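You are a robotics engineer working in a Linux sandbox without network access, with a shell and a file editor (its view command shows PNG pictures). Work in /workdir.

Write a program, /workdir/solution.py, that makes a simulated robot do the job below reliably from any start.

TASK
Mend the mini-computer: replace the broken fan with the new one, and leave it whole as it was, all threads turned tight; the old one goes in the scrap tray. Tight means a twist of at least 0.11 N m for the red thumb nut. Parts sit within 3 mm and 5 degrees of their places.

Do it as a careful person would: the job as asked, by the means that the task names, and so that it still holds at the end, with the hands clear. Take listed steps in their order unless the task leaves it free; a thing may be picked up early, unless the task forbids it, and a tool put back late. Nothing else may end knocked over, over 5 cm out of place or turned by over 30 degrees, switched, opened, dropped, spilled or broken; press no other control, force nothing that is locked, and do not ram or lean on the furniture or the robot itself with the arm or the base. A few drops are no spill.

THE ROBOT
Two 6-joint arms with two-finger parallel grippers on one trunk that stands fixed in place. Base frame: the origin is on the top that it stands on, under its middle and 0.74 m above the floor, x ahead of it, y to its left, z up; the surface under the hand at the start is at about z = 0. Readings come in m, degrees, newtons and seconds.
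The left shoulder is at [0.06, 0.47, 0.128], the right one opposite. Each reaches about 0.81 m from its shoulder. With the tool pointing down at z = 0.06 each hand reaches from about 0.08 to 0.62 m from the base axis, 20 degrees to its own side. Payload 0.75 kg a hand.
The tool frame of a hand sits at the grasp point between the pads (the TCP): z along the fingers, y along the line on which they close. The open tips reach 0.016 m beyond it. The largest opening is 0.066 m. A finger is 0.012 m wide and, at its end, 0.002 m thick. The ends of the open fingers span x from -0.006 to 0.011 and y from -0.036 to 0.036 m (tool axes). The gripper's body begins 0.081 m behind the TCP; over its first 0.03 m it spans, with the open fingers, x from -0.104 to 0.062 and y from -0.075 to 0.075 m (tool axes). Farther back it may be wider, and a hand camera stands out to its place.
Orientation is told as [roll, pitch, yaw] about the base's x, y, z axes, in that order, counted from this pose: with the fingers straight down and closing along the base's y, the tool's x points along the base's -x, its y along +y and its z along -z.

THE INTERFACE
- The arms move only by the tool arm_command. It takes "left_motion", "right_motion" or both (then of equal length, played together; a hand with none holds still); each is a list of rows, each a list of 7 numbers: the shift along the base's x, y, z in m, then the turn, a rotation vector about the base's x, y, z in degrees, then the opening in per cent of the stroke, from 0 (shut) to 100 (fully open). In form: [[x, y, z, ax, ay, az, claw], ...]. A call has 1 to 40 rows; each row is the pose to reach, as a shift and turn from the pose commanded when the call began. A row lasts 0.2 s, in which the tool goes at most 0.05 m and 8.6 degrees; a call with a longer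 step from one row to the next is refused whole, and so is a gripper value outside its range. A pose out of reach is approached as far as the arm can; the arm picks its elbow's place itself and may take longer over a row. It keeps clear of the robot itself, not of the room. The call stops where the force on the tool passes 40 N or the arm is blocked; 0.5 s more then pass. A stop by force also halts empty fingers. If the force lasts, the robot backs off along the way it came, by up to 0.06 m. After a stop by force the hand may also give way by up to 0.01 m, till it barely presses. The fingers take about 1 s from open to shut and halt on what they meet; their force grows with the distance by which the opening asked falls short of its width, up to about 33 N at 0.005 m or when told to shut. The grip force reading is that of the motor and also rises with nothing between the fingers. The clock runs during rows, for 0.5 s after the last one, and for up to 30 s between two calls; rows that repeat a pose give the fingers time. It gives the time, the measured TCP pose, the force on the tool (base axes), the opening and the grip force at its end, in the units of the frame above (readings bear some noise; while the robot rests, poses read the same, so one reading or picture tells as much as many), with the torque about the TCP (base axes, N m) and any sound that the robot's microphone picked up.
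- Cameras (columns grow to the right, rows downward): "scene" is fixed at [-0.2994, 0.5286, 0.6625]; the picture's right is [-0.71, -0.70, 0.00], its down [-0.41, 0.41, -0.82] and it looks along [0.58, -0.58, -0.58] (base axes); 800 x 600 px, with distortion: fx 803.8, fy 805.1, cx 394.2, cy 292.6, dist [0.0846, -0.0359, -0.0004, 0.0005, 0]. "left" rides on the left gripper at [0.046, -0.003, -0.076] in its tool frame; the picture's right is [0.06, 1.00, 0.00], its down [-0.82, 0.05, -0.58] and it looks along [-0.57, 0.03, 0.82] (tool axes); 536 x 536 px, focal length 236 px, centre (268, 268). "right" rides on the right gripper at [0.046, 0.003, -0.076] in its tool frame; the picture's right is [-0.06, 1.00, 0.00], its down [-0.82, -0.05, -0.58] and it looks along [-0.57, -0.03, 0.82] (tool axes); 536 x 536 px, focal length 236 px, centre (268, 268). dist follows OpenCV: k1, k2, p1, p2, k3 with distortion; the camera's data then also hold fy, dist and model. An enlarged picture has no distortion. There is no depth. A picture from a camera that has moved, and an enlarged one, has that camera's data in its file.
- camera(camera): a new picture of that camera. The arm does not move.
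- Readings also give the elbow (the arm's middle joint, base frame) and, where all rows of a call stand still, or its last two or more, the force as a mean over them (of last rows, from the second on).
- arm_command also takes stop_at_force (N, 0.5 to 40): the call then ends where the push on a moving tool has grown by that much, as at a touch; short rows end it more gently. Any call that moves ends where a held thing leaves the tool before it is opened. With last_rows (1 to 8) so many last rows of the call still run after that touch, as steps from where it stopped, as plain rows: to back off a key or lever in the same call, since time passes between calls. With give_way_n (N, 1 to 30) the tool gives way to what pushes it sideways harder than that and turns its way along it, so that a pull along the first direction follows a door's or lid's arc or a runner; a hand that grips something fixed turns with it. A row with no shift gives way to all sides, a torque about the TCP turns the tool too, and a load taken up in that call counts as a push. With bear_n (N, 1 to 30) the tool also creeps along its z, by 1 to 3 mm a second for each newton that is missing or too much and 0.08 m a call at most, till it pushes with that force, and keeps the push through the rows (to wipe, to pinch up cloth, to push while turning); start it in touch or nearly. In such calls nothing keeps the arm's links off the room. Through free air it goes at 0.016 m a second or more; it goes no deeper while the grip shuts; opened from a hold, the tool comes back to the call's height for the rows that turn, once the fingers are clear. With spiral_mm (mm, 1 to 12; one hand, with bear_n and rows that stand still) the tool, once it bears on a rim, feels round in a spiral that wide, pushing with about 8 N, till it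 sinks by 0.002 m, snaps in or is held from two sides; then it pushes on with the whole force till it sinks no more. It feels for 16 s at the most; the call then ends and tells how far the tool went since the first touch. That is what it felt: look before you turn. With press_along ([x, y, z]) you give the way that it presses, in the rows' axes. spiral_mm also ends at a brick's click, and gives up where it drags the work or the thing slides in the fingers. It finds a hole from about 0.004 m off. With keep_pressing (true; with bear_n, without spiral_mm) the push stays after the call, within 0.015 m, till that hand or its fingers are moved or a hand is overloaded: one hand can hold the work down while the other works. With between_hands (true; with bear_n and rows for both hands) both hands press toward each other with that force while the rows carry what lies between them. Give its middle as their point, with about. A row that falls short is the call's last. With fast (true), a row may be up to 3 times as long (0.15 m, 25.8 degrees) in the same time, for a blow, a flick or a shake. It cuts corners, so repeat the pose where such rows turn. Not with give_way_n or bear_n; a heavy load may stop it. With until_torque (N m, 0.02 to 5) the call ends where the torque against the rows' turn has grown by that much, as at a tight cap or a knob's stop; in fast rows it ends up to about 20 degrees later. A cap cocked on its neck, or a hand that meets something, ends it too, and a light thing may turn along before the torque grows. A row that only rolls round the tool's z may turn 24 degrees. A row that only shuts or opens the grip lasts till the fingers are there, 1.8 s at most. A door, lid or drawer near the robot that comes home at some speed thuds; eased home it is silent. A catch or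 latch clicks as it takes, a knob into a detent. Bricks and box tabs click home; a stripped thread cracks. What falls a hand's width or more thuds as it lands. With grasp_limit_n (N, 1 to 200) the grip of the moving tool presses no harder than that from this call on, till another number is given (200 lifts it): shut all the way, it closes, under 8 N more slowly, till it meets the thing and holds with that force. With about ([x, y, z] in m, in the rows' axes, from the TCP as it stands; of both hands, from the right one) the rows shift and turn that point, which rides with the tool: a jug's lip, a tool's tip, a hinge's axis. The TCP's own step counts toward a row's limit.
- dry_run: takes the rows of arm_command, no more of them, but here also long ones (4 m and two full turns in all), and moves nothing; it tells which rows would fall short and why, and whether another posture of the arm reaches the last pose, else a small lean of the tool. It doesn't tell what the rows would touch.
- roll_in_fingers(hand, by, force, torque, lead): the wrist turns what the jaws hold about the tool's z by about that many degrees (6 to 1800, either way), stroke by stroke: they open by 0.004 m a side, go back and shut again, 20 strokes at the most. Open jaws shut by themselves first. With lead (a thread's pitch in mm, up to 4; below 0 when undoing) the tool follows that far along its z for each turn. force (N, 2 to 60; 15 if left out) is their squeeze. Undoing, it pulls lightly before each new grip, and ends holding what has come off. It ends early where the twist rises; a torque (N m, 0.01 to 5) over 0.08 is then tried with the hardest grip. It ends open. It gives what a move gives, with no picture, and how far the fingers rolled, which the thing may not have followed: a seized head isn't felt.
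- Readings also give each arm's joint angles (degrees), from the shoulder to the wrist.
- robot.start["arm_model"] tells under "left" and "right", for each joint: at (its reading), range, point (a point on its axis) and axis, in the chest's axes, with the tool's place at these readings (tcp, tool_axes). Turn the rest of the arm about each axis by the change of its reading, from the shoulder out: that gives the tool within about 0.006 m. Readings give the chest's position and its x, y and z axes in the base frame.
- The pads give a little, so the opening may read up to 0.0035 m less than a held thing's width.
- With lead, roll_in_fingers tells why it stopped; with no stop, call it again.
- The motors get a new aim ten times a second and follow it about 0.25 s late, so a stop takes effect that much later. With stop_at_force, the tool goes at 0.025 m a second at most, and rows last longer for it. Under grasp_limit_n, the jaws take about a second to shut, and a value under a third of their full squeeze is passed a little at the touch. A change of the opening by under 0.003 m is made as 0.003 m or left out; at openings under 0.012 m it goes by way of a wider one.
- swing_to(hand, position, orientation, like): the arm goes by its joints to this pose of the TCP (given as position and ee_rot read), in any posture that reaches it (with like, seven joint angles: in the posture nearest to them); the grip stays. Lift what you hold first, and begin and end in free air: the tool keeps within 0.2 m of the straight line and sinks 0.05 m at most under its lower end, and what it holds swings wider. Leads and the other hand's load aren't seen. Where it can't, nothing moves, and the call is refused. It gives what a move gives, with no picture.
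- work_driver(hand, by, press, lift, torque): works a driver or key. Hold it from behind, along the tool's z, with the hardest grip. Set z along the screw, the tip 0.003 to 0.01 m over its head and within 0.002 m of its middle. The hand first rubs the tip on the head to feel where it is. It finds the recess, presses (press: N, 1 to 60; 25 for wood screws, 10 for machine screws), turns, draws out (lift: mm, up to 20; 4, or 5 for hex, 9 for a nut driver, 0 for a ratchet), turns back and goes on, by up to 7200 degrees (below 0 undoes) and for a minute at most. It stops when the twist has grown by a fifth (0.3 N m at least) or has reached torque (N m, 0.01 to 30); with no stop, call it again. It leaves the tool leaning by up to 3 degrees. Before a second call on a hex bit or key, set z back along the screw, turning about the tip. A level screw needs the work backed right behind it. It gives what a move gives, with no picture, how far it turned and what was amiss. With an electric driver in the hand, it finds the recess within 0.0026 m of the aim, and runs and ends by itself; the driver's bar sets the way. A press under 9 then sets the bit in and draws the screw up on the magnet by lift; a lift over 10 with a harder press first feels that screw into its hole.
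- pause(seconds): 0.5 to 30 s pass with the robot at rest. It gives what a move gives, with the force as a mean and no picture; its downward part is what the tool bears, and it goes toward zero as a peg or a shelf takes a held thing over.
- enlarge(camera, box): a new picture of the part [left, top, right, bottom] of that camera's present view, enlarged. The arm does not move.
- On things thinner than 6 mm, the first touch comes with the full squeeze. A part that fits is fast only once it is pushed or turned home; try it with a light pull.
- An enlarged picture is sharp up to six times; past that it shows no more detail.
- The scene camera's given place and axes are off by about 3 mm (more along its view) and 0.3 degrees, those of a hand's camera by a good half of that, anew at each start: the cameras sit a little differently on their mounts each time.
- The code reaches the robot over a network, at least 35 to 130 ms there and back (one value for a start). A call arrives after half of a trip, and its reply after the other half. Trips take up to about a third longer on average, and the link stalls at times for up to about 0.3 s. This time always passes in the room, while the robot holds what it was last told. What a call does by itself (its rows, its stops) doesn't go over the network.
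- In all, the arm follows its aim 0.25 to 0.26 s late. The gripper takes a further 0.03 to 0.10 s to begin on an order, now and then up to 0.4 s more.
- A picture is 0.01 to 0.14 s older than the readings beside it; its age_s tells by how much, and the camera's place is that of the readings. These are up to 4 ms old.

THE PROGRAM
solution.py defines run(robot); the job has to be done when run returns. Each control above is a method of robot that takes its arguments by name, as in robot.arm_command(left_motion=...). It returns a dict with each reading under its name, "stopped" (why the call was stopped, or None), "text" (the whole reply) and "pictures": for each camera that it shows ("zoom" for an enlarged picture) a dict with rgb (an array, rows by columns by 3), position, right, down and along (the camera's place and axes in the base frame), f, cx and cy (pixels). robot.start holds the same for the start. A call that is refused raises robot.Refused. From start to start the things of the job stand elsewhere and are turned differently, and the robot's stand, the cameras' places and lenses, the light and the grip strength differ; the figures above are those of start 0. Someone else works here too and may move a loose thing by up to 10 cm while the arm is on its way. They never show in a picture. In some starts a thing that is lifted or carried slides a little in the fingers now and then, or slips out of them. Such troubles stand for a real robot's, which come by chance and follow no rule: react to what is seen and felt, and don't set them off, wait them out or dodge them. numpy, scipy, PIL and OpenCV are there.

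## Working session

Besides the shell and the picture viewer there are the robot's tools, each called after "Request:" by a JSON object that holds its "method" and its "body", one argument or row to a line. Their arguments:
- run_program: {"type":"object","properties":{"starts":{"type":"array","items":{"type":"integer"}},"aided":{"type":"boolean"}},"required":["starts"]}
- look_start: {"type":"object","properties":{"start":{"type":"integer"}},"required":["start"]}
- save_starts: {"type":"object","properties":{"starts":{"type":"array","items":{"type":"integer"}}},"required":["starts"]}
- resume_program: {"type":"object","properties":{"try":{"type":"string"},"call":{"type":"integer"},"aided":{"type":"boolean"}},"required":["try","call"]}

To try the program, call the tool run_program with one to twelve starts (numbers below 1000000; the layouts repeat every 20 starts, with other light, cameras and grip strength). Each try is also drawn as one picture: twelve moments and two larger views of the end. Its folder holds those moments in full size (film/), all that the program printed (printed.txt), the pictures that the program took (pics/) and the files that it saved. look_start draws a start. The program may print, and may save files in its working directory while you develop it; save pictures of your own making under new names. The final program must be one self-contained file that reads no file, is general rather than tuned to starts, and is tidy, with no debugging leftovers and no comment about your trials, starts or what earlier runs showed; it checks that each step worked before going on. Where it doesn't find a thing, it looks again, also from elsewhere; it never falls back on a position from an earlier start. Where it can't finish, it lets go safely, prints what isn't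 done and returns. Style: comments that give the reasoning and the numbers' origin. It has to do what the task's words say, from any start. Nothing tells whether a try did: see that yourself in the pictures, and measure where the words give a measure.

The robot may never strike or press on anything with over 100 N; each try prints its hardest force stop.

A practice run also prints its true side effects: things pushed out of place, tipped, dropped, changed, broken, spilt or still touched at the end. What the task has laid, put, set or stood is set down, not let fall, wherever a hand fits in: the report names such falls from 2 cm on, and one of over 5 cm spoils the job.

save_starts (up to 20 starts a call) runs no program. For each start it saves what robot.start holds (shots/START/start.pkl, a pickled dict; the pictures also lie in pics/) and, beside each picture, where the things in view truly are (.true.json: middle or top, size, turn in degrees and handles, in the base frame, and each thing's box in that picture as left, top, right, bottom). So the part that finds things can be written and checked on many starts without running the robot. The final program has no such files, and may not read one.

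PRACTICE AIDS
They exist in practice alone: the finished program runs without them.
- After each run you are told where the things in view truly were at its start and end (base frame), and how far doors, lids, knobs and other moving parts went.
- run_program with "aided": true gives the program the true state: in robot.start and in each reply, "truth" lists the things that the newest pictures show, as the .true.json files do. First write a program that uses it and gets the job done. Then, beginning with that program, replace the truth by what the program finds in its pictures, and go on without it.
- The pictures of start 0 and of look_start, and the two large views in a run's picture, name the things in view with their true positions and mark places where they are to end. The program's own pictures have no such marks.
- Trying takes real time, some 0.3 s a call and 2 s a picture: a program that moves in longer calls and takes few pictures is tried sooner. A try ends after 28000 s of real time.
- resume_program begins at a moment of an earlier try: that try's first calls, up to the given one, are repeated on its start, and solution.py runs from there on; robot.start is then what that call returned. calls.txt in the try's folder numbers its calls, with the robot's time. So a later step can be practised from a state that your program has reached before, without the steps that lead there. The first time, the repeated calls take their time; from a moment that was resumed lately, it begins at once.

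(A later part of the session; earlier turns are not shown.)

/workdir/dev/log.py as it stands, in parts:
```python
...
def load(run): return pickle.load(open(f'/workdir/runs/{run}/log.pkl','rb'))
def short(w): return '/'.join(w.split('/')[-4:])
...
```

```bash
cd /workdir; export OMP_NUM_THREADS=1 OPENBLAS_NUM_THREADS=1; python3 - <<'E'
import sys;sys.path.insert(0,'/workdir/dev')
from log import *
import glob,collections
keys=collections.Counter()
for r in sorted(glob.glob('/workdir/runs/02[5-9]*')):
    r=r.split('/')[-1]
    try: L=load(r)
    except Exception as e: continue
    k=0;mx=np.zeros(6);big=0;q2=0
    for e in L:
        if e['kind']=='call':
            for a in e['r']: keys[a]+=1
            for a,b in e['r'].items():
                if 'out of reach' in a:
                    k+=1
                    if k<4: print(r,e['n'],short(e['where'])[-40:],b[:150],np.round(e['r'][a.split()[0]+'_joint angles']))
        if e['kind']=='drive':
            mx=np.maximum(mx,abs(e['lag'][:,0]));q2=max(q2,e['q'][2])
            if e['free']: big=max(big,abs(e['q']-e['q1']).max())
    if k or mx.max()>2.2 or big>3 or q2>145: print('  ',r,k,mx.round(1),round(big,1),round(q2))
print(keys)
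E
```

```text
   025_start116 0 [0.4 1.8 1.1 0.4 0.6 2.1] 1.8 160
   027_start203 0 [0.3 1.6 1.4 0.7 0.5 1.1] 1.7 152
   027_start207 0 [3.4 1.7 1.8 0.8 2.2 1.5] 3.5 130
   028_start211 0 [0.9 1.9 4.2 0.4 1.7 1. ] 3.4 140
028_start212 607 put_aside/take/grip/settle row 9 (row 9: joint 4 at its end (1 is at the shoulder); short by 0.003 m and 2.0 degrees) [ 74.  14.   0. 125. 116.   1.  67.]
028_start212 614 recover/empty_hand/let_go/relax row 1 (row 1: joint 4 at its end (1 is at the shoulder); short by 0.005 m and 2.0 degrees) [  76.   14.    0.  125. -175.    0.    2.]
028_start212 617 _s/survey/go_home/travel row 1 (row 1: joint 4 at its end (1 is at the shoulder); short by 0.006 m and 3.0 degrees) [  78.  -10.    0.  130. -172.    4.   -3.]
   028_start212 4 [  1.4   1.8   2.1 266.    2.1 271.3] 153.8 157
029_start301 294 grip/approach/travel/drive3 row 6 (row 6: the arm would meet the robot's body; short by 0.014 m and 1.0 degrees) [   5.  -40.    0.  170.   68.   58. -119.]
029_start301 297 take/grip/approach/drive3 row 1 (row 1: the arm would meet the robot's body; short by 0.008 m and 4.0 degrees) [   5.  -40.    0.  170.   68.   58. -119.]
029_start301 300 take/grip/settle/drive3 row 4 (row 4: the arm would meet the robot's body; short by 0.012 m and 3.0 degrees) [   7.  -38.    0.  170.   69.   59. -118.]
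   029_start301 70 [883.6 457.3 537.4 546.4 127.7 658.1] 251.0 176
   029_start302 0 [0.4 2.  1.4 0.4 0.6 2.2] 2.3 137
   029_start311 0 [0.5 1.6 3.1 0.6 1.5 0.7] 3.1 124
Counter({'stopped': 47132, 'time_s': 37329, 'left_position': 37329, 'left_ee_rot': 37329, 'left_ft_force': 37329, 'left_torque': 37329, 'left_grip_width': 37329, 'left_finger_force': 37329, 'left_joint angles': 37329, 'left_elbow': 37329, 'right_position': 37329, 'right_ee_rot': 37329, 'right_ft_force': 37329, 'right_torque': 37329, 'right_grip_width': 37329, 'right_finger_force': 37329, 'right_joint angles': 37329, 'right_elbow': 37329, 'chest position': 37329, 'chest axes': 37329, "left joints allow a turn about the tool's z of": 32698, 'left_mean force': 8378, 'right_mean force': 8378, 'taken': 5727, "right joints allow a turn about the tool's z of": 4361, '1.79 times; it has an f, cx and cy of its own': 3565, 'stops so far': 1065, 'heard': 86, 'left hand out of reach, approached as far as the arm can': 74, 'stopped in row 3 (left hand)': 42, '2.02 times; it has an f, cx and cy of its own': 30, '1.99 times; it has an f, cx and cy of its own': 18, '4.50 times; it has an f, cx and cy of its own': 16, '2.53 times; it has an f, cx and cy of its own': 16, '2.88 times; it has an f, cx and cy of its own': 16, '4.43 times; it has an f, cx and cy of its own': 13, 'stopped in row 7 (left hand)': 13, '4.62 times; it has an f, cx and cy of its own': 13, '2.52 times; it has an f, cx and cy of its own': 13, 'stopped in row 12 (left hand)': 12, 'stopped in row 4 (left hand)': 12, '2.54 times; it has an f, cx and cy of its own': 12, '4.47 times; it has an f, cx and cy of its own': 11, '2.00 times; it has an f, cx and cy of its own': 11, '2.03 times; it has an f, cx and cy of its own': 11, 'stopped in row 5 (left hand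)': 11, 'stopped in row 15 (left hand)': 10, '4.54 times; it has an f, cx and cy of its own': 10, '2.90 times; it has an f, cx and cy of its own': 10, '2.55 times; it has an f, cx and cy of its own': 10, '2.05 times; it has an f, cx and cy of its own': 10, '1.35 times; it has an f, cx and cy of its own': 10, '4.70 times; it has an f, cx and cy of its own': 9, '2.57 times; it has an f, cx and cy of its own': 9, 'stopped in row 13 (left hand)': 8, '2.85 times; it has an f, cx and cy of its own': 8, '2.01 times; it has an f, cx and cy of its own': 8, '1.32 times; it has an f, cx and cy of its own': 8, '1.69 times; it has an f, cx and cy of its own': 8, 'stopped in row 10 (left hand)': 7, '4.66 times; it has an f, cx and cy of its own': 7, '2.93 times; it has an f, cx and cy of its own': 7, '2.51 times; it has an f, cx and cy of its own': 7, '2.84 times; it has an f, cx and cy of its own': 7, '1.34 times; it has an f, cx and cy of its own': 7, '2.91 times; it has an f, cx and cy of its own': 7, '4.58 times; it has an f, cx and cy of its own': 6, 'stopped in row 19 (left hand)': 6, 'stopped in row 8 (left hand)': 6, '1.65 times; it has an f, cx and cy of its own': 6, 'stopped in row 6 (left hand)': 6, '2.87 times; it has an f, cx and cy of its own': 6, 'stopped in row 11 (left hand)': 6, '1.68 times; it has an f, cx and cy of its own': 6, 'stopped in row 1 (left hand)': 5, 'stopped in row 3 (right hand)': 5, '4.79 times; it has an f, cx and cy of its own': 5, '2.09 times; it has an f, cx and cy of its own': 5, '1.98 times; it has an f, cx and cy of its own': 5, '2.04 times; it has an f, cx and cy of its own': 5, '1.33 times; it has an f, cx and cy of its own': 5, '1.97 times; it has an f, cx and cy of its own': 5, 'stopped in row 14 (left hand)': 5, '4.74 times; it has an f,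 cx and cy of its own': 4, 'stopped in row 17 (left hand)': 4, '1.31 times; it has an f, cx and cy of its own': 4, '1.62 times; it has an f, cx and cy of its own': 4, '1.66 times; it has an f, cx and cy of its own': 4, '1.58 times; it has an f, cx and cy of its own': 4, '2.58 times; it has an f, cx and cy of its own': 4, 'stopped in row 2 (left hand)': 3, '2.08 times; it has an f, cx and cy of its own': 3, '4.39 times; it has an f, cx and cy of its own': 3, '2.37 times; it has an f, cx and cy of its own': 3, '2.38 times; it has an f, cx and cy of its own': 3, '2.59 times; it has an f, cx and cy of its own': 3, '2.63 times; it has an f, cx and cy of its own': 3, '1.96 times; it has an f, cx and cy of its own': 3, 'stopped in row 9 (left hand)': 3, '2.60 times; it has an f, cx and cy of its own': 3, '2.49 times; it has an f, cx and cy of its own': 3, '1.56 times; it has an f, cx and cy of its own': 3, '1.86 times; it has an f, cx and cy of its own': 3, 'stopped in row 2 (right hand)': 2, 'stopped in row 18 (left hand)': 2, '2.33 times; it has an f, cx and cy of its own': 2, '5.06 times; it has an f, cx and cy of its own': 2, '5.16 times; it has an f, cx and cy of its own': 2, '2.81 times; it has an f, cx and cy of its own': 2, '2.07 times; it has an f, cx and cy of its own': 2, '1.67 times; it has an f, cx and cy of its own': 2, '1.70 times; it has an f, cx and cy of its own': 2, '2.35 times; it has an f, cx and cy of its own': 2, 'stopped in row 15 (right hand)': 2, '2.79 times; it has an f, cx and cy of its own': 2, '2.96 times; it has an f, cx and cy of its own': 2, '1.82 times; it has an f, cx and cy of its own': 2, '2.82 times; it has an f, cx and cy of its own': 2, '1.85 times; it has an f, cx and cy of its own': 2, '2.61 times; it has an f, cx and cy of its own': 2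, 'stopped in row 7 (right hand)': 2, '2.43 times; it has an f, cx and cy of its own': 2, '4.36 times; it has an f, cx and cy of its own': 2, 'stopped in row 1 (right hand)': 2, 'stopped in row 6 (right hand)': 2, '2.06 times; it has an f, cx and cy of its own': 2, '1.53 times; it has an f, cx and cy of its own': 2, '6.23 times; it has an f, cx and cy of its own': 2, 'stopped in row 20 (left hand)': 1, '2.14 times; it has an f, cx and cy of its own': 1, 'stopped in row 21 (right hand)': 1, '2.95 times; it has an f, cx and cy of its own': 1, '3.05 times; it has an f, cx and cy of its own': 1, '2.13 times; it has an f, cx and cy of its own': 1, '3.12 times; it has an f, cx and cy of its own': 1, '3.10 times; it has an f, cx and cy of its own': 1, '3.17 times; it has an f, cx and cy of its own': 1, '4.87 times; it has an f, cx and cy of its own': 1, '2.34 times; it has an f, cx and cy of its own': 1, '3.14 times; it has an f, cx and cy of its own': 1, '2.10 times; it has an f, cx and cy of its own': 1, 'stopped in row 4 (right hand)': 1, 'stopped in row 19 (right hand)': 1, '1.36 times; it has an f, cx and cy of its own': 1, '1.37 times; it has an f, cx and cy of its own': 1, '1.29 times; it has an f, cx and cy of its own': 1, '2.18 times; it has an f, cx and cy of its own': 1, '1.64 times; it has an f, cx and cy of its own': 1, '1.72 times; it has an f, cx and cy of its own': 1, '1.39 times; it has an f, cx and cy of its own': 1, '2.74 times; it has an f, cx and cy of its own': 1, '1.81 times; it has an f, cx and cy of its own': 1, '1.83 times; it has an f, cx and cy of its own': 1, 'stopped in row 13 (right hand)': 1, '2.78 times; it has an f, cx and cy of its own': 1, '1.88 times; it has an f, cx and cy of its own': 1, '2.67 times; it has an f, cx and cy of its own': 1,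 '5.58 times; it has an f, cx and cy of its own': 1, 'stopped in row 16 (left hand)': 1, 'stopped (left hand)': 1, '5.11 times; it has an f, cx and cy of its own': 1, 'the left forearm leant on something, up to 97 N': 1, 'the left forearm leant on something, up to 27 N': 1, 'the left forearm leant on something, up to 7 N': 1, 'the left forearm leant on something, up to 84 N': 1, '1.63 times; it has an f, cx and cy of its own': 1, 'stopped in row 20 (right hand)': 1, '1.49 times; it has an f, cx and cy of its own': 1, '2.48 times; it has an f, cx and cy of its own': 1, 'stopped in row 8 (right hand)': 1, '1.60 times; it has an f, cx and cy of its own': 1, '1.59 times; it has an f, cx and cy of its own': 1, '2.47 times; it has an f, cx and cy of its own': 1, '2.44 times; it has an f, cx and cy of its own': 1, '1.61 times; it has an f, cx and cy of its own': 1, '2.46 times; it has an f, cx and cy of its own': 1, '1.77 times; it has an f, cx and cy of its own': 1, '2.39 times; it has an f, cx and cy of its own': 1, '2.75 times; it has an f, cx and cy of its own': 1, 'stopped in row 27 (left hand)': 1, '1.78 times; it has an f, cx and cy of its own': 1, '1.87 times; it has an f, cx and cy of its own': 1})
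```

```bash
cd /workdir; export OMP_NUM_THREADS=1 OPENBLAS_NUM_THREADS=1; python3 dev/log.py 029_start311 366 383 | cut -c1-190;  python3 dev/log.py 029_start311 490 540 | grep -v hunt | cut -c1-190; python3 dev/log.py 029_start311 650 750 | grep -v hunt | cut -c1-190
```

```text
   366 fit#582 _s/survey/hunt/level LID (368.8 49.1 42.0 y59.1 t0.5) d [3.9, -2.2, -0.0, -0.2, -0.4, 0.0] m0.93 s0.81
   367 fit#584 _s/survey/hunt/ASKEW STANDING_NUT (386.3 -21.5 56.7 y49.9 t1.8) d [0.6, 4.9, 26.7, -1.6, -1.0, 49.9] m0.58 s1.00
   367 fit#585 _s/survey/hunt/ASKEW FLIPPED_NUT (389.0 -17.2 67.3 y-112.1 t2.2) d [3.3, 9.2, 37.3, -152.9, -92.7, -2.8] m0.54 s1.00
   367 fit#586 _s/survey/hunt/ASKEW LYING_NUT (387.1 -23.8 58.6 y158.7 t86.1) d [1.4, 2.6, 28.6, 22.3, 119.9, 111.9] m0.79 s1.00
   367 NOTE _s/survey/hunt/<genexpr> support STANDING_NUT_SHAPE tilt 0 [0.78]
   367 NOTE _s/survey/hunt/<genexpr> support LYING_NUT_SHAPE tilt 94 [1.16]
368 t546 survey/hunt/travel/drive3 r 15 (463.4 -118.5 160.3 y139.7 t0.8) F [-8, -7, -3] Tz 0.03 w66.1   
   369 fit#592 _s/survey/hunt/level LID (366.4 53.1 40.3 y59.1 t0.2) d [-1.6, 3.5, -1.7, -0.0, 0.2, 0.0] m0.90 s0.87
   370 fit#594 _s/survey/hunt/ASKEW STANDING_NUT (390.7 -7.4 43.2 y58.7 t2.5) d [5.0, 19.0, 13.2, 1.4, -2.2, 58.7] m0.53 s1.00
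   370 fit#595 _s/survey/hunt/ASKEW FLIPPED_NUT (392.0 -10.0 62.3 y-73.2 t1.8) d [6.3, 16.4, 32.3, -156.5, -86.0, -1.7] m0.44 s1.00
   370 fit#596 _s/survey/hunt/ASKEW LYING_NUT (391.8 -21.1 58.9 y157.2 t88.5) d [6.0, 5.3, 28.9, 22.3, 113.2, 116.1] m0.98 s1.00
   370 NOTE _s/survey/hunt/<genexpr> support STANDING_NUT_SHAPE tilt 0 [0.78 0.76]
   370 NOTE _s/survey/hunt/<genexpr> support LYING_NUT_SHAPE tilt 91 [1.33 1.16]
   370 NOTE _s/survey/hunt/<genexpr> support LYING_NUT_SHAPE tilt 88 [1.4  1.02]
   370 NOTE note NOTED thumb nut c[391. -13.  58.] tilt 91 on None askew True | true [([259, 215, 7], -161.0, 0), ([389, -13, 53], 160.0, 90)] n370
371 t578 survey/go_home/travel/drive3 r 2 (463.7 -119.2 189.0 y139.7 t0.7) F [-8, -8, -4] Tz 0.01 w66.1   
372 t579 survey/go_home/travel/drive3 r 5 (423.0 -154.7 190.7 y139.9 t0.7) F [7, 7, 1] Tz 0.01 w66.1   
373 t586 survey/go_home/travel/drive3 r 32 (296.9 -422.4 254.3 y0.1 t1.1) F [4, 1, 3] Tz 0.01 w66.1   
   376 NOTE _run/remove/put_aside choose thumb nut sq0 -> 3.49 left (4.0 s)
377 t592 take/grip/approach/set_fingers l 1 (296.2 423.3 251.5 y0.2 t0.4) F [-1, 0, 0] Tz 0.00 w28.6   
378 t597 grip/approach/travel/drive3 l 19 (359.0 92.5 185.2 y-111.5 t48.7) F [-5, 4, 0] Tz -0.14 w28.6   
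379 t598 grip/approach/travel/drive3 l 4 (408.0 31.0 96.8 y-112.9 t46.2) F [-6, 5, 1] Tz -0.10 w28.6   
   380 fit#619 grip/approach/look/level LID (353.8 50.1 35.1 y59.3 t2.3) d [-13.1, -3.1, -6.9, 1.8, 1.5, 0.1] m0.86 s0.68
   381 fit#621 take/grip/approach/look STANDING_NUT (372.6 -28.6 48.9 y153.2 t89.1) d [-15.9, -8.7, -9.1, 0.2, -0.1, -4.9] m0.49 s1.00
   381 fit#622 roach/look/<genexpr>/ASKEW STANDING_NUT (378.6 -15.6 43.7 y-1.1 t3.5) d [-9.8, 4.3, -14.3, 3.5, 0.2, -1.1] m0.53 s1.00
   381 fit#623 roach/look/<genexpr>/ASKEW FLIPPED_NUT (379.5 -14.3 60.1 y-114.4 t2.9) d [-8.9, 5.7, 2.1, 178.2, 8.1, -3.8] m0.52 s1.00
   381 fit#624 roach/look/<genexpr>/ASKEW LYING_NUT (386.7 -14.9 52.0 y-87.6 t89.0) d [-1.8, 5.1, -6.0, 70.7, -68.7, -67.0] m0.57 s1.00
   381 MISHAP _run/remove/put_aside/take/grip/approach/look/give_up_on/__init__ ("the thumb nut isn't where it was",)
382 t615 empty_hand/let_go/relax/drive3 l 1 (410.2 29.4 96.6 y-113.2 t46.3) F [3, -2, 1] Tz -0.08 w28.6   
383 t616 recover/empty_hand/let_go/drive3 l 3 (419.5 51.1 109.5 y-112.9 t46.1) F [7, -6, -2] Tz 0.13 w28.6   
   490 NOTE note NOTED thumb nut c[388. -18.  57.] tilt 92 on None askew True | true [([259, 215, 7], -161.0, 0), ([389, -13, 53], 160.0, 90)] n490
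491 t1122 survey/go_home/travel/drive3 r 2 (275.2 17.8 189.0 y-20.0 t0.5) F [-3, -10, -4] Tz -0.01 w66.1   
492 t1124 survey/go_home/travel/drive3 r 4 (255.1 -28.9 189.8 y-20.0 t0.4) F [3, 8, 1] Tz -0.01 w66.1   
493 t1127 survey/go_home/travel/drive3 r 14 (296.7 -424.1 254.9 y-0.1 t0.9) F [4, 1, 2] Tz 0.01 w66.1   
   496 NOTE _run/remove/put_aside choose thumb nut sq0 -> 3.53 left (2.5 s)
497 t1131 take/grip/approach/set_fingers l 1 (294.8 423.6 253.7 y0.3 t0.7) F [0, 0, 1] Tz -0.04 w28.6   
498 t1137 grip/approach/travel/drive3 l 20 (356.9 91.2 182.1 y-112.2 t49.6) F [-5, 4, 0] Tz -0.13 w28.6   
499 t1138 grip/approach/travel/drive3 l 5 (405.9 27.2 86.7 y-112.7 t45.6) F [-6, 4, 0] Tz -0.12 w28.6   
   500 fit#906 grip/approach/look/level LID (356.0 47.8 41.8 y59.4 t0.1) d [-8.8, -0.5, -0.2, -0.0, 0.1, 0.2] m0.82 s0.69
   501 fit#908 take/grip/approach/look STANDING_NUT (373.2 -28.9 49.4 y150.4 t88.1) d [-12.1, -4.7, -8.2, 0.1, -0.1, -7.1] m0.55 s1.00
   501 fit#909 roach/look/<genexpr>/ASKEW STANDING_NUT (381.0 -13.5 45.6 y-1.9 t1.3) d [-4.3, 10.7, -12.0, 1.2, 0.4, -1.9] m0.52 s1.00
   501 fit#910 roach/look/<genexpr>/ASKEW FLIPPED_NUT (380.4 -15.0 59.9 y-73.9 t3.7) d [-4.9, 9.2, 2.3, 176.8, 8.8, -3.4] m0.52 s1.00
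   501 fit#911 roach/look/<genexpr>/ASKEW LYING_NUT (387.7 -15.3 51.6 y-87.8 t87.8) d [2.4, 8.9, -6.0, 68.8, -66.0, -68.7] m0.63 s1.00
502 t1155 take/grip/approach/drive3 l 2 (388.0 -1.2 59.9 y-120.0 t45.6) F [-6, 4, 1] Tz 0.09 w28.6   
   503 fit#915 grip/approach/look/level LID (356.1 48.4 41.2 y59.3 t0.1) d [0.0, 0.6, -0.8, 0.1, 0.1, -0.1] m0.80 s0.46
   503 fit#916 grip/approach/look/level TRAY (404.3 -159.5 0.2 y-30.8 t0.3) d [18.9, -6.3, 0.2, 0.2, 0.2, -4.3] m0.65 s0.53
   504 fit#918 take/grip/approach/look STANDING_NUT (373.5 -27.2 49.9 y150.1 t88.2) d [0.2, 1.8, 0.5, 0.1, 0.0, -0.4] m0.48 s1.00
   504 fit#919 roach/look/<genexpr>/ASKEW STANDING_NUT (380.3 -14.2 44.4 y1.2 t3.3) d [7.1, 14.8, -5.0, -1.5, 3.0, 1.2] m0.58 s1.00
   504 fit#920 roach/look/<genexpr>/ASKEW FLIPPED_NUT (380.9 -14.0 59.1 y165.6 t1.3) d [7.6, 15.0, 9.8, -179.8, -4.1, 2.0] m0.53 s1.00
   504 fit#921 roach/look/<genexpr>/ASKEW LYING_NUT (383.2 -7.4 52.6 y-19.6 t85.1) d [10.0, 21.5, 3.2, 93.9, -16.2, -14.9] m0.62 s1.00
   504 MISHAP _run/remove/put_aside/take/grip/approach ("the left hand can't get at the thumb nut",)
505 t1175 empty_hand/let_go/relax/drive3 l 1 (389.2 -2.2 57.7 y-120.0 t45.6) F [3, -3, 1] Tz -0.13 w28.6   
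506 t1177 recover/empty_hand/let_go/drive3 l 3 (398.6 19.8 69.3 y-119.2 t45.5) F [3, -3, -2] Tz 0.17 w28.6   
507 t1178 survey/go_home/travel/drive3 l 1 (399.5 19.4 82.1 y-119.2 t45.3) F [0, -1, -2] Tz 0.10 w28.6   
508 t1179 survey/go_home/travel/drive3 l 5 (348.8 84.1 183.0 y-119.7 t45.5) F [6, -4, 0] Tz 0.12 w28.6   
509 t1184 survey/go_home/travel/drive3 l 21 (297.9 421.8 255.2 y-0.0 t1.0) F [5, -1, 2] Tz -0.01 w28.6   
   515 NOTE _run/remove/put_aside choose thumb nut sq0 -> 10.64 right (1.6 s)
516 t1189 take/grip/approach/set_fingers r 1 (293.7 -424.8 254.1 y0.1 t0.9) F [-1, 0, -1] Tz 0.01 w30.1   
517 t1193 grip/approach/travel/drive3 r 12 (346.2 -83.3 184.7 y70.8 t38.9) F [-4, -3, -1] Tz 0.07 w30.1   
518 t1194 grip/approach/travel/drive3 r 2 (366.7 -51.1 189.6 y70.8 t39.7) F [-3, -4, -1] Tz -0.04 w30.1   
519 t1195 grip/approach/travel/drive3 r 3 (367.9 -50.4 101.8 y70.7 t39.6) F [2, 1, 2] Tz 0.03 w30.1   
   520 fit#950 grip/approach/look/level LID (362.6 51.4 41.9 y59.7 t1.1) d [6.5, 3.6, -0.1, 0.3, 1.1, 0.4] m0.89 s0.45
   520 fit#951 grip/approach/look/level TRAY (385.4 -153.2 0.0 y-26.5 t0.0) d [0.0, 0.0, 0.0, 0.0, 0.0, 0.0] m0.00 s0.00
   521 fit#953 take/grip/approach/look STANDING_NUT (391.4 -2.1 53.5 y-18.5 t86.4) d [8.1, 5.3, 0.9, -1.2, 0.4, 1.1] m0.69 s1.00
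   521 fit#954 roach/look/<genexpr>/ASKEW STANDING_NUT (388.8 -10.7 44.7 y0.3 t1.8) d [5.6, -3.3, -7.9, -0.7, -1.7, 0.3] m0.52 s1.00
   521 fit#955 roach/look/<genexpr>/ASKEW FLIPPED_NUT (386.8 -14.4 63.2 y-102.2 t3.5) d [3.6, -6.9, 10.6, -177.1, -15.8, -4.2] m0.61 s1.00
   521 fit#956 roach/look/<genexpr>/ASKEW LYING_NUT (385.6 -18.4 53.4 y159.9 t87.6) d [2.4, -10.9, 0.8, 21.2, 118.9, 114.1] m0.88 s1.00
   521 MISHAP _run/remove/put_aside/take/grip/approach ("the right hand can't get at the thumb nut",)
522 t1211 empty_hand/let_go/relax/drive3 r 1 (366.8 -50.6 98.4 y70.5 t39.4) F [1, -1, -1] Tz 0.07 w30.1   
523 t1212 recover/empty_hand/let_go/drive3 r 3 (359.2 -69.4 120.2 y70.6 t39.1) F [3, 4, -1] Tz -0.02 w30.1   
524 t1213 survey/go_home/travel/drive3 r 3 (359.3 -70.1 193.7 y70.4 t39.4) F [0, -1, -3] Tz -0.03 w30.1   
525 t1214 survey/go_home/travel/drive3 r 1 (346.6 -84.5 190.5 y70.6 t38.9) F [4, 5, 2] Tz 0.05 w30.1   
526 t1217 survey/go_home/travel/drive3 r 12 (299.7 -423.1 253.4 y-0.2 t0.9) F [5, 1, 2] Tz 0.00 w30.1   
   532 NOTE _run/remove/put_aside choose thumb nut sq0 -> 3.63 left (2.4 s)
533 t1223 take/grip/approach/set_fingers l 1 (295.1 422.9 254.4 y0.1 t0.8) F [1, 0, 0] Tz -0.02 w28.6   
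534 t1228 grip/approach/travel/drive3 l 20 (352.9 89.6 179.9 y-109.6 t36.9) F [-4, 4, -1] Tz -0.11 w28.6   
535 t1230 grip/approach/travel/drive3 l 5 (398.3 23.9 89.9 y-110.6 t33.3) F [-5, 4, 0] Tz -0.09 w28.6   
   536 fit#983 grip/approach/look/level LID (359.3 47.6 44.2 y59.7 t0.6) d [3.2, -0.2, 2.2, -0.4, -0.5, 0.3] m0.90 s0.67
   537 fit#985 take/grip/approach/look STANDING_NUT (379.5 -24.1 51.4 y155.0 t88.0) d [-6.1, -5.7, -2.0, 0.4, -0.1, -4.9] m0.53 s1.00
   537 fit#986 roach/look/<genexpr>/ASKEW STANDING_NUT (383.6 -15.5 44.0 y0.3 t1.7) d [-2.0, 2.9, -9.4, -0.2, -1.7, 0.3] m0.46 s1.00
   537 fit#987 roach/look/<genexpr>/ASKEW FLIPPED_NUT (383.7 -14.0 60.5 y63.7 t2.6) d [-2.0, 4.4, 7.1, 177.6, -7.5, 2.1] m0.39 s1.00
   537 fit#988 roach/look/<genexpr>/ASKEW LYING_NUT (377.9 -10.0 52.2 y47.4 t85.5) d [-7.8, 8.3, -1.3, 88.9, 38.0, 35.9] m0.57 s1.00
538 t1246 take/grip/approach/drive3 l 2 (389.6 -2.3 68.5 y-115.8 t32.7) F [-7, 6, -1] Tz 0.06 w28.6   
   539 fit#992 grip/approach/look/level LID (359.4 47.1 41.9 y59.8 t0.2) d [0.5, -0.8, -0.1, -0.2, 0.0, 0.2] m0.86 s0.46
   539 fit#993 grip/approach/look/level TRAY (383.0 -150.9 0.4 y-25.8 t0.2) d [-2.4, 2.3, 0.4, -0.1, -0.1, 0.7] m0.74 s0.52
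   540 fit#995 take/grip/approach/look STANDING_NUT (380.5 -24.0 52.1 y154.1 t87.9) d [1.0, 0.1, 0.7, -0.1, 0.1, -1.0] m0.45 s1.00
   540 fit#996 roach/look/<genexpr>/ASKEW STANDING_NUT (384.3 -15.7 44.2 y-15.3 t1.6) d [4.7, 8.4, -7.2, 1.6, -0.2, -15.3] m0.49 s1.00
   540 fit#997 roach/look/<genexpr>/ASKEW FLIPPED_NUT (384.9 -13.5 61.4 y3.8 t4.0) d [5.4, 10.6, 10.0, 175.9, 4.9, 0.2] m0.43 s1.00
   540 fit#998 roach/look/<genexpr>/ASKEW LYING_NUT (392.7 -13.7 53.7 y-87.6 t86.5) d [13.2, 10.3, 2.3, 73.0, -70.1, -65.9] m0.53 s1.00
   540 MISHAP _run/remove/put_aside/take/grip/approach/look/give_up_on/__init__ ("the thumb nut isn't where it was",)
   650 NOTE note NOTED thumb nut c[389. -17.  59.] tilt 93 on None askew True | true [([259, 215, 7], -161.0, 0), ([389, -13, 53], 160.0, 90)] n650
651 t1734 survey/go_home/travel/drive3 r 2 (327.4 -6.3 190.4 y-90.1 t0.5) F [-5, -9, -4] Tz 0.00 w66.1   
652 t1736 survey/go_home/travel/drive3 r 5 (299.5 -55.3 190.8 y-90.1 t0.9) F [4, 7, 2] Tz -0.01 w66.1   
653 t1740 survey/go_home/travel/drive3 r 20 (295.9 -422.6 254.1 y-0.2 t1.6) F [3, 1, 2] Tz 0.00 w66.1   
   656 NOTE _run/remove/put_aside choose thumb nut sq0 -> 3.56 left (0.4 s)
657 t1743 take/grip/approach/set_fingers l 1 (293.7 425.2 254.0 y0.4 t0.7) F [1, 0, 1] Tz 0.00 w28.6   
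658 t1748 grip/approach/travel/drive3 l 20 (358.0 90.7 182.7 y-111.6 t50.6) F [-4, 4, -1] Tz -0.12 w28.6   
659 t1750 grip/approach/travel/drive3 l 5 (408.6 30.5 87.6 y-111.9 t46.9) F [-6, 4, 0] Tz -0.08 w28.6   
   660 fit#1300 grip/approach/look/level LID (355.4 48.1 42.5 y59.3 t0.1) d [-9.5, -1.5, 0.5, -0.0, -0.1, 0.2] m0.84 s0.70
   661 fit#1302 take/grip/approach/look STANDING_NUT (371.9 -29.4 49.6 y151.3 t87.5) d [-14.4, -5.8, -9.8, 0.3, -0.2, -6.9] m0.57 s1.00
   661 fit#1303 roach/look/<genexpr>/ASKEW STANDING_NUT (377.8 -18.3 43.0 y0.9 t1.2) d [-8.4, 5.3, -16.5, 0.8, -0.9, 0.9] m0.55 s1.00
   661 fit#1304 roach/look/<genexpr>/ASKEW FLIPPED_NUT (380.5 -12.3 61.3 y-43.0 t3.1) d [-5.7, 11.3, 1.8, 176.2, -17.9, -1.8] m0.48 s1.00
   661 fit#1305 roach/look/<genexpr>/ASKEW LYING_NUT (372.3 -28.5 49.5 y151.1 t88.3) d [-13.9, -4.8, -9.9, 27.9, 109.4, 112.5] m0.57 s1.00
662 t1758 take/grip/approach/drive3 l 2 (387.2 -2.2 59.9 y-119.1 t46.4) F [-6, 4, 0] Tz 0.15 w28.6   
   663 fit#1309 grip/approach/look/level LID (356.1 47.8 41.0 y59.3 t0.1) d [0.8, -0.3, -1.0, 0.0, -0.1, -0.0] m0.78 s0.49
   663 fit#1310 grip/approach/look/level TRAY (361.8 -144.1 -1.3 y-19.8 t0.3) d [-24.2, 7.1, -1.3, 0.1, -0.3, 6.7] m0.56 s0.62
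   664 fit#1312 take/grip/approach/look STANDING_NUT (376.1 -23.7 51.8 y154.6 t88.5) d [4.3, 5.6, 2.2, 0.9, -0.4, 3.3] m0.52 s1.00
   664 fit#1313 roach/look/<genexpr>/ASKEW STANDING_NUT (380.5 -14.5 44.3 y-1.0 t3.5) d [8.6, 14.9, -5.3, -2.7, 2.2, -1.0] m0.57 s1.00
   664 fit#1314 roach/look/<genexpr>/ASKEW FLIPPED_NUT (379.6 -16.5 58.0 y-104.0 t4.9) d [7.7, 12.9, 8.4, 175.7, -20.1, -6.0] m0.50 s1.00
   664 fit#1315 roach/look/<genexpr>/ASKEW LYING_NUT (382.9 -8.2 52.1 y-19.3 t85.2) d [11.1, 21.2, 2.6, 93.9, -16.0, -14.7] m0.65 s1.00
665 t1770 grip/approach/travel/drive3 l 1 (388.0 -1.8 82.8 y-119.1 t46.4) F [-1, -1, -3] Tz 0.11 w28.6   
666 t1776 grip/approach/travel/drive3 l 31 (360.9 -7.9 69.1 y14.2 t28.4) F [5, -11, 5] Tz 0.05 w29.2 stopped in row 27 (left hand): the force on the tool passed its limit at 40 N (the readin
   666 MISHAP _run/remove/put_aside/take/grip/approach/travel/drive3 ('the left arm was stopped (stopped in row 27 (left hand): the force on the tool passed its limit at 40 N (the readings a
667 t1777 empty_hand/let_go/relax/drive3 l 1 (361.9 -8.2 69.0 y14.3 t28.4) F [4, -6, 6] Tz 0.07 w29.5   
668 t1779 recover/empty_hand/let_go/drive3 l 3 (350.9 -13.1 90.1 y13.9 t28.3) F [-4, 10, -2] Tz -0.03 w29.7   
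669 t1780 survey/go_home/travel/drive3 l 1 (350.9 -13.9 97.0 y13.9 t28.3) F [-3, 7, -3] Tz -0.07 w29.7   
670 t1780 survey/go_home/travel/get_in_step l swing_to (351.0 -15.4 108.9 y14.6 t27.9) F [-5, 10, -1] Tz -0.09 w29.7   
671 t1782 survey/go_home/travel/drive3 l 5 (307.6 58.5 198.7 y14.9 t27.6) F [2, -10, 3] Tz 0.06 w29.7   
672 t1785 survey/go_home/travel/drive3 l 13 (300.0 424.7 256.3 y-0.3 t0.9) F [4, -1, 2] Tz -0.02 w29.7   
   678 NOTE _run/remove/put_aside choose thumb nut sq0 -> 11.10 right (0.5 s)
679 t1789 take/grip/approach/set_fingers r 1 (293.6 -424.1 253.1 y-0.2 t1.5) F [-1, 0, -2] Tz 0.01 w30.1   
680 t1793 grip/approach/travel/drive3 r 12 (344.1 -81.5 180.3 y70.6 t38.6) F [-2, -5, -1] Tz 0.05 w30.1   
681 t1794 grip/approach/travel/drive3 r 2 (369.1 -54.1 189.6 y70.7 t39.6) F [-4, -3, -2] Tz -0.02 w30.1   
682 t1796 grip/approach/travel/drive3 r 3 (367.6 -53.4 99.8 y70.7 t39.8) F [1, 1, 2] Tz 0.03 w30.1   
   683 fit#1348 grip/approach/look/level LID (362.2 51.1 41.6 y59.7 t1.1) d [6.9, 3.0, -0.4, 0.2, 1.1, 0.4] m0.89 s0.44
   683 fit#1349 grip/approach/look/level TRAY (377.7 -147.9 -0.1 y-26.3 t0.0) d [-8.4, 3.2, -0.1, -0.0, -0.0, 0.2] m0.92 s0.11
   684 fit#1351 take/grip/approach/look STANDING_NUT (377.3 7.6 52.2 y-14.8 t85.3) d [-5.7, 15.8, 0.0, -0.2, -0.0, 4.5] m0.71 s1.00
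685 t1798 take/grip/approach/drive3 r 2 (372.2 -19.2 79.9 y75.1 t39.5) F [-4, -4, 1] Tz -0.03 w30.1   
   686 fit#1355 grip/approach/look/level LID (362.7 50.8 41.4 y59.7 t1.1) d [7.3, 2.7, -0.6, 0.2, 1.1, 0.4] m0.78 s0.48
   686 fit#1356 grip/approach/look/level TRAY (386.0 -151.1 0.0 y-26.5 t0.0) d [0.0, 0.0, 0.0, 0.0, 0.0, 0.0] m0.00 s0.00
   687 fit#1358 take/grip/approach/look STANDING_NUT (377.9 6.9 51.7 y-15.6 t85.0) d [0.6, -0.7, -0.5, 0.3, -0.2, -0.9] m0.63 s1.00
   687 fit#1359 roach/look/<genexpr>/ASKEW STANDING_NUT (374.5 -4.4 45.7 y4.3 t2.1) d [-2.8, -12.0, -6.5, 2.0, 0.8, 4.3] m0.51 s1.00
   687 fit#1360 roach/look/<genexpr>/ASKEW FLIPPED_NUT (374.6 -3.9 60.3 y-155.5 t2.2) d [-2.7, -11.5, 8.2, -176.6, 32.3, -3.3] m0.80 s1.00
   687 fit#1361 roach/look/<genexpr>/ASKEW LYING_NUT (377.7 7.8 50.9 y-13.0 t87.8) d [0.5, 0.2, -1.3, 91.7, -11.0, -10.1] m0.61 s1.00
   687 MISHAP _run/remove/put_aside/take/grip/approach ("the right hand can't get at the thumb nut",)
688 t1807 empty_hand/let_go/relax/drive3 r 1 (373.2 -16.8 81.0 y74.9 t40.1) F [2, 4, 0] Tz 0.03 w30.1   
689 t1809 recover/empty_hand/let_go/drive3 r 3 (369.0 -34.8 102.8 y74.5 t40.1) F [4, 5, -2] Tz -0.05 w30.1   
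690 t1810 survey/go_home/travel/drive3 r 3 (369.5 -34.7 191.4 y74.8 t40.3) F [0, 1, -3] Tz -0.02 w30.1   
691 t1811 survey/go_home/travel/drive3 r 2 (340.5 -78.1 194.2 y74.3 t40.5) F [4, 5, 1] Tz 0.03 w30.1   
692 t1814 survey/go_home/travel/drive3 r 12 (297.5 -422.8 255.2 y0.1 t0.9) F [4, 1, 2] Tz -0.03 w30.1   
   698 NOTE _run/remove/put_aside choose thumb nut sq0 -> 7.52 left (4.0 s)
699 t1820 take/grip/approach/set_fingers l 1 (297.5 425.1 256.1 y-0.3 t1.0) F [1, 0, 0] Tz -0.01 w29.7   
700 t1826 grip/approach/travel/drive3 l 13 (325.3 67.6 182.3 y-66.6 t29.7) F [-3, 4, -1] Tz 0.00 w29.7   
701 t1827 grip/approach/travel/drive3 l 4 (362.6 24.3 106.0 y-67.4 t31.5) F [-3, 5, 1] Tz 0.00 w29.7   
   702 fit#1388 grip/approach/look/level LID (359.2 42.3 44.4 y58.6 t0.8) d [3.8, -5.8, 2.4, -0.1, 0.8, -0.7] m0.93 s0.72
   703 fit#1390 take/grip/approach/look STANDING_NUT (371.2 -5.8 61.9 y151.5 t3.7) d [-3.4, -1.9, 1.6, -1.6, -1.2, -3.5] m0.57 s1.00
   703 fit#1391 roach/look/<genexpr>/ASKEW STANDING_NUT (373.2 -9.5 42.0 y-15.8 t1.8) d [-1.4, -5.6, -18.4, -0.4, -1.7, -15.8] m0.50 s1.00
   703 fit#1392 roach/look/<genexpr>/ASKEW FLIPPED_NUT (373.1 -10.7 58.6 y-80.9 t2.8) d [-1.5, -6.8, -1.7, -177.6, -9.7, -2.8] m0.64 s1.00
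   703 fit#1393 roach/look/<genexpr>/ASKEW LYING_NUT (376.9 -7.8 56.3 y-113.7 t87.6) d [2.3, -3.9, -4.0, 57.7, -88.5, -84.9] m0.59 s1.00
704 t1836 take/grip/approach/drive3 l 2 (365.5 8.2 83.7 y-70.8 t33.0) F [-4, 4, 1] Tz -0.04 w29.7   
   705 fit#1397 grip/approach/look/level LID (359.4 42.6 41.5 y58.4 t0.2) d [-0.7, 0.1, -0.5, 0.2, -0.0, -0.2] m0.92 s0.56
   706 fit#1399 take/grip/approach/look STANDING_NUT (370.4 -6.0 60.2 y124.5 t5.1) d [-0.8, -0.2, -1.7, -1.6, -0.6, -0.9] m0.70 s1.00
   706 fit#1400 roach/look/<genexpr>/ASKEW STANDING_NUT (372.0 -9.1 41.5 y-0.8 t0.8) d [0.8, -3.3, -20.4, -0.6, -0.5, -0.8] m0.51 s1.00
   706 fit#1401 roach/look/<genexpr>/ASKEW FLIPPED_NUT (370.1 -5.0 61.0 y116.1 t3.9) d [-1.1, 0.9, -0.9, 177.7, -7.1, 5.1] m0.72 s1.00
   706 fit#1402 roach/look/<genexpr>/ASKEW LYING_NUT (367.9 2.0 53.1 y19.6 t85.8) d [-3.3, 7.9, -8.8, 93.2, 16.2, 15.0] m0.61 s1.00
707 t1844 take/grip/settle/drive3 l 1 (364.1 6.2 73.8 y-72.1 t34.2) F [1, -1, 2] Tz -0.06 w29.7   
708 t1844 take/grip/settle/drive3 l 1 (363.9 9.6 78.7 y-72.2 t34.1) F [4, -6, -2] Tz 0.05 w29.7   
709 t1845 take/grip/settle/drive3 l 1 (365.8 7.7 75.9 y-72.0 t34.3) F [-3, 5, 0] Tz 0.03 w29.7   
710 t1846 take/grip/settle/drive3 l 1 (364.2 8.7 81.0 y-72.0 t34.4) F [4, -6, -1] Tz 0.00 w29.7   
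711 t1847 take/grip/settle/drive3 l 1 (365.7 5.8 76.0 y-71.8 t34.6) F [-3, 5, 0] Tz -0.02 w29.7   
712 t1848 take/grip/lower/drive3 l 1 (366.0 3.3 71.3 y-71.8 t34.4) F [-2, 6, 1] Tz 0.03 w29.7   
713 t1849 take/grip/lower/drive3 l 1 (367.2 1.9 68.3 y-71.8 t34.4) F [-4, 5, 2] Tz -0.02 w29.7   
714 t1850 take/grip/lower/drive3 l 1 (367.4 -0.9 65.6 y-71.8 t34.4) F [-4, 5, 1] Tz 0.00 w29.7   
715 t1850 take/grip/lower/drive3 l 1 (368.6 -2.5 63.6 y-72.1 t34.4) F [-4, 5, 0] Tz -0.06 w29.7   
716 t1851 take/grip/lower/drive3 l 1 (369.8 -3.8 62.9 y-72.1 t34.5) F [-4, 6, 3] Tz -0.03 w29.7   
717 t1852 take/grip/relax/drive3 l 1 (369.8 -3.9 62.8 y-71.9 t34.5) F [0, 0, 0] Tz 0.06 w29.7   
718 t1853 take/grip/shut_on/set_fingers l 1 (368.1 -4.1 62.4 y-72.0 t34.2) F [-2, 3, 1] Tz 0.05 w15.8   
719 t1854 take/lift2/lift/drive3 l 3 (369.5 -3.2 69.8 y-71.8 t34.1) F [0, 0, -4] Tz 0.04 w15.8   
720 t1855 take/lift2/lift/drive3 l 2 (366.4 -5.8 81.8 y-72.0 t34.1) F [1, -1, -4] Tz 0.03 w15.8   
   721 fit#1431 ft2/lift/view/inspect_load STANDING_NUT (367.5 -8.6 79.9 y119.1 t4.9) d [0.1, -0.4, 0.3, -0.1, -0.1, 0.0] m0.49 s0.67
   721 fit#1432 ft2/lift/view/inspect_load STANDING_NUT (367.6 -8.7 79.8 y128.6 t5.8) d [0.2, -0.6, 0.2, -0.3, -1.0, 0.1] m0.53 s0.66
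   721 fit#1433 ft2/lift/view/inspect_load STANDING_NUT (366.7 -7.0 80.9 y105.8 t8.6) d [-0.7, 1.2, 1.3, -3.3, -2.0, 0.2] m0.55 s0.66
722 t1858 put_aside/set_down/travel/drive3 l 1 (367.0 -7.4 93.0 y-72.1 t34.2) F [0, 0, -4] Tz 0.02 w15.8   
723 t1861 put_aside/set_down/travel/drive3 l 16 (257.2 160.6 97.8 y-165.1 t42.1) F [1, -5, -1] Tz -0.07 w15.8   
724 t1862 put_aside/set_down/travel/drive3 l 2 (255.0 163.3 36.1 y-166.0 t42.4) F [0, 0, 2] Tz 0.09 w15.8   
   725 fit#1441 set_down/view/inspect_load STANDING_NUT (257.5 164.3 30.0 y-30.6 t68.1) d [0.5, 0.4, -1.2, 0.0, -0.1, 0.0] m0.90 s0.69
726 t1863 remove/put_aside/set_down/drive3 l 1 (256.8 162.9 32.2 y-165.8 t42.4) F [-1, 4, 2] Tz 0.11 w15.8   
727 t1864 put_aside/set_down/lower/drive3 l 1 (257.3 162.2 29.2 y-165.7 t42.5) F [0, -1, 2] Tz 0.08 w15.8   
728 t1865 put_aside/set_down/lower/drive3 l 1 (256.5 161.9 26.2 y-165.6 t42.3) F [0, -2, 3] Tz 0.08 w15.8   
729 t1866 put_aside/set_down/lower/drive3 l 1 (256.8 161.8 23.1 y-165.8 t42.4) F [1, -2, 2] Tz 0.10 w15.8   
730 t1867 put_aside/set_down/lower/drive3 l 1 (257.0 162.7 19.8 y-165.9 t42.5) F [0, 1, 4] Tz 0.11 w15.8   
731 t1868 put_aside/set_down/lower/drive3 l 1 (257.0 162.6 19.7 y-165.7 t42.6) F [-2, 4, 11] Tz 0.09 w15.8   
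732 t1869 set_down/let_go/relax/drive3 l 1 (257.6 162.1 20.0 y-165.5 t42.7) F [-2, 0, 2] Tz 0.19 w15.8   
733 t1870 _aside/set_down/let_go/set_fingers l 1 (257.9 161.6 19.6 y-165.6 t42.7) F [0, 3, 2] Tz -0.01 w31.9   
734 t1871 put_aside/set_down/let_go/drive3 l 3 (240.6 155.9 43.0 y-165.4 t42.8) F [-1, 1, -4] Tz -0.14 w31.9   
   744 NOTE note NOTED thumb nut c[267. 176.  10.] tilt 94 on None askew True | true [([259, 215, 7], -161.0, 0), ([266, 179, 8], -71.0, 90)] n744
745 t1938 withdraw/go_home/travel/drive3 l 1 (259.6 284.2 183.9 y-89.7 t4.8) F [0, 0, -3] Tz -0.03 w65.9   
746 t1942 withdraw/go_home/travel/drive3 l 18 (299.8 423.3 246.3 y0.2 t6.4) F [1, 0, -3] Tz -0.03 w65.9   
```

```bash
cd /workdir; export OMP_NUM_THREADS=1 OPENBLAS_NUM_THREADS=1; cat dev/fits.py; python3 dev/fits.py 029_start311 3 400 621 908 918 985 953 1358
```

```text
"""fits.py run cols size fit-indices...: draws fits"""
import sys;sys.path.insert(0,'/workdir/dev')
from log import *
def picfile(run,L,i):
    fs=sorted([f for f in glob.glob(f'/workdir/runs/{run}'+'/pics/*.png') if not f.split('/')[-1].startswith('000_')],key=lambda f:int(f.split('/')[-1].split('_')[0]))
    return fs[sum('pic' in x and x['kind']=='call' for x in L[:i])]
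def getview(run,L,e):
    c=L[e['pic']];f=picfile(run,L,e['pic'])
    v=View(dict(c['pic'],rgb=cv2.imread(f)[:,:,::-1].copy()),e['cam']);v.hidden=cv2.imdecode(e['hidden'],0);return v,c['n']
if __name__=='__main__':
    run=sys.argv[1];L=load(run);ims=[];sz=int(sys.argv[3]);crop='-c' in sys.argv
    for i in [x for x in sys.argv[4:] if x[0]!='-']:
        e=L[int(i)];v,n=getview(run,L,e);E=G[e['shape']].edges
        k=2 if crop else 1
        im=draw(G,v,[(E,e['pose'])],k)
        if crop:
            uv=v.crossing(E,e['pose'])[1]*k;c=(uv.max(0)+uv.min(0))/2;h=int(max((uv.max(0)-uv.min(0)).max()*.65,80));im=cv2.getRectSubPix(im,(2*h,2*h),tuple(map(float,c)))
        im=cv2.resize(im,(sz,int(sz*im.shape[0]/im.shape[1])),interpolation=cv2.INTER_AREA);cv2.putText(im,f"#{i} n{n} m{e['match']:.2f}",(4,14),0,.45,(0,255,255));ims.append(im)
    sheet(G,ims,int(sys.argv[2]))
```

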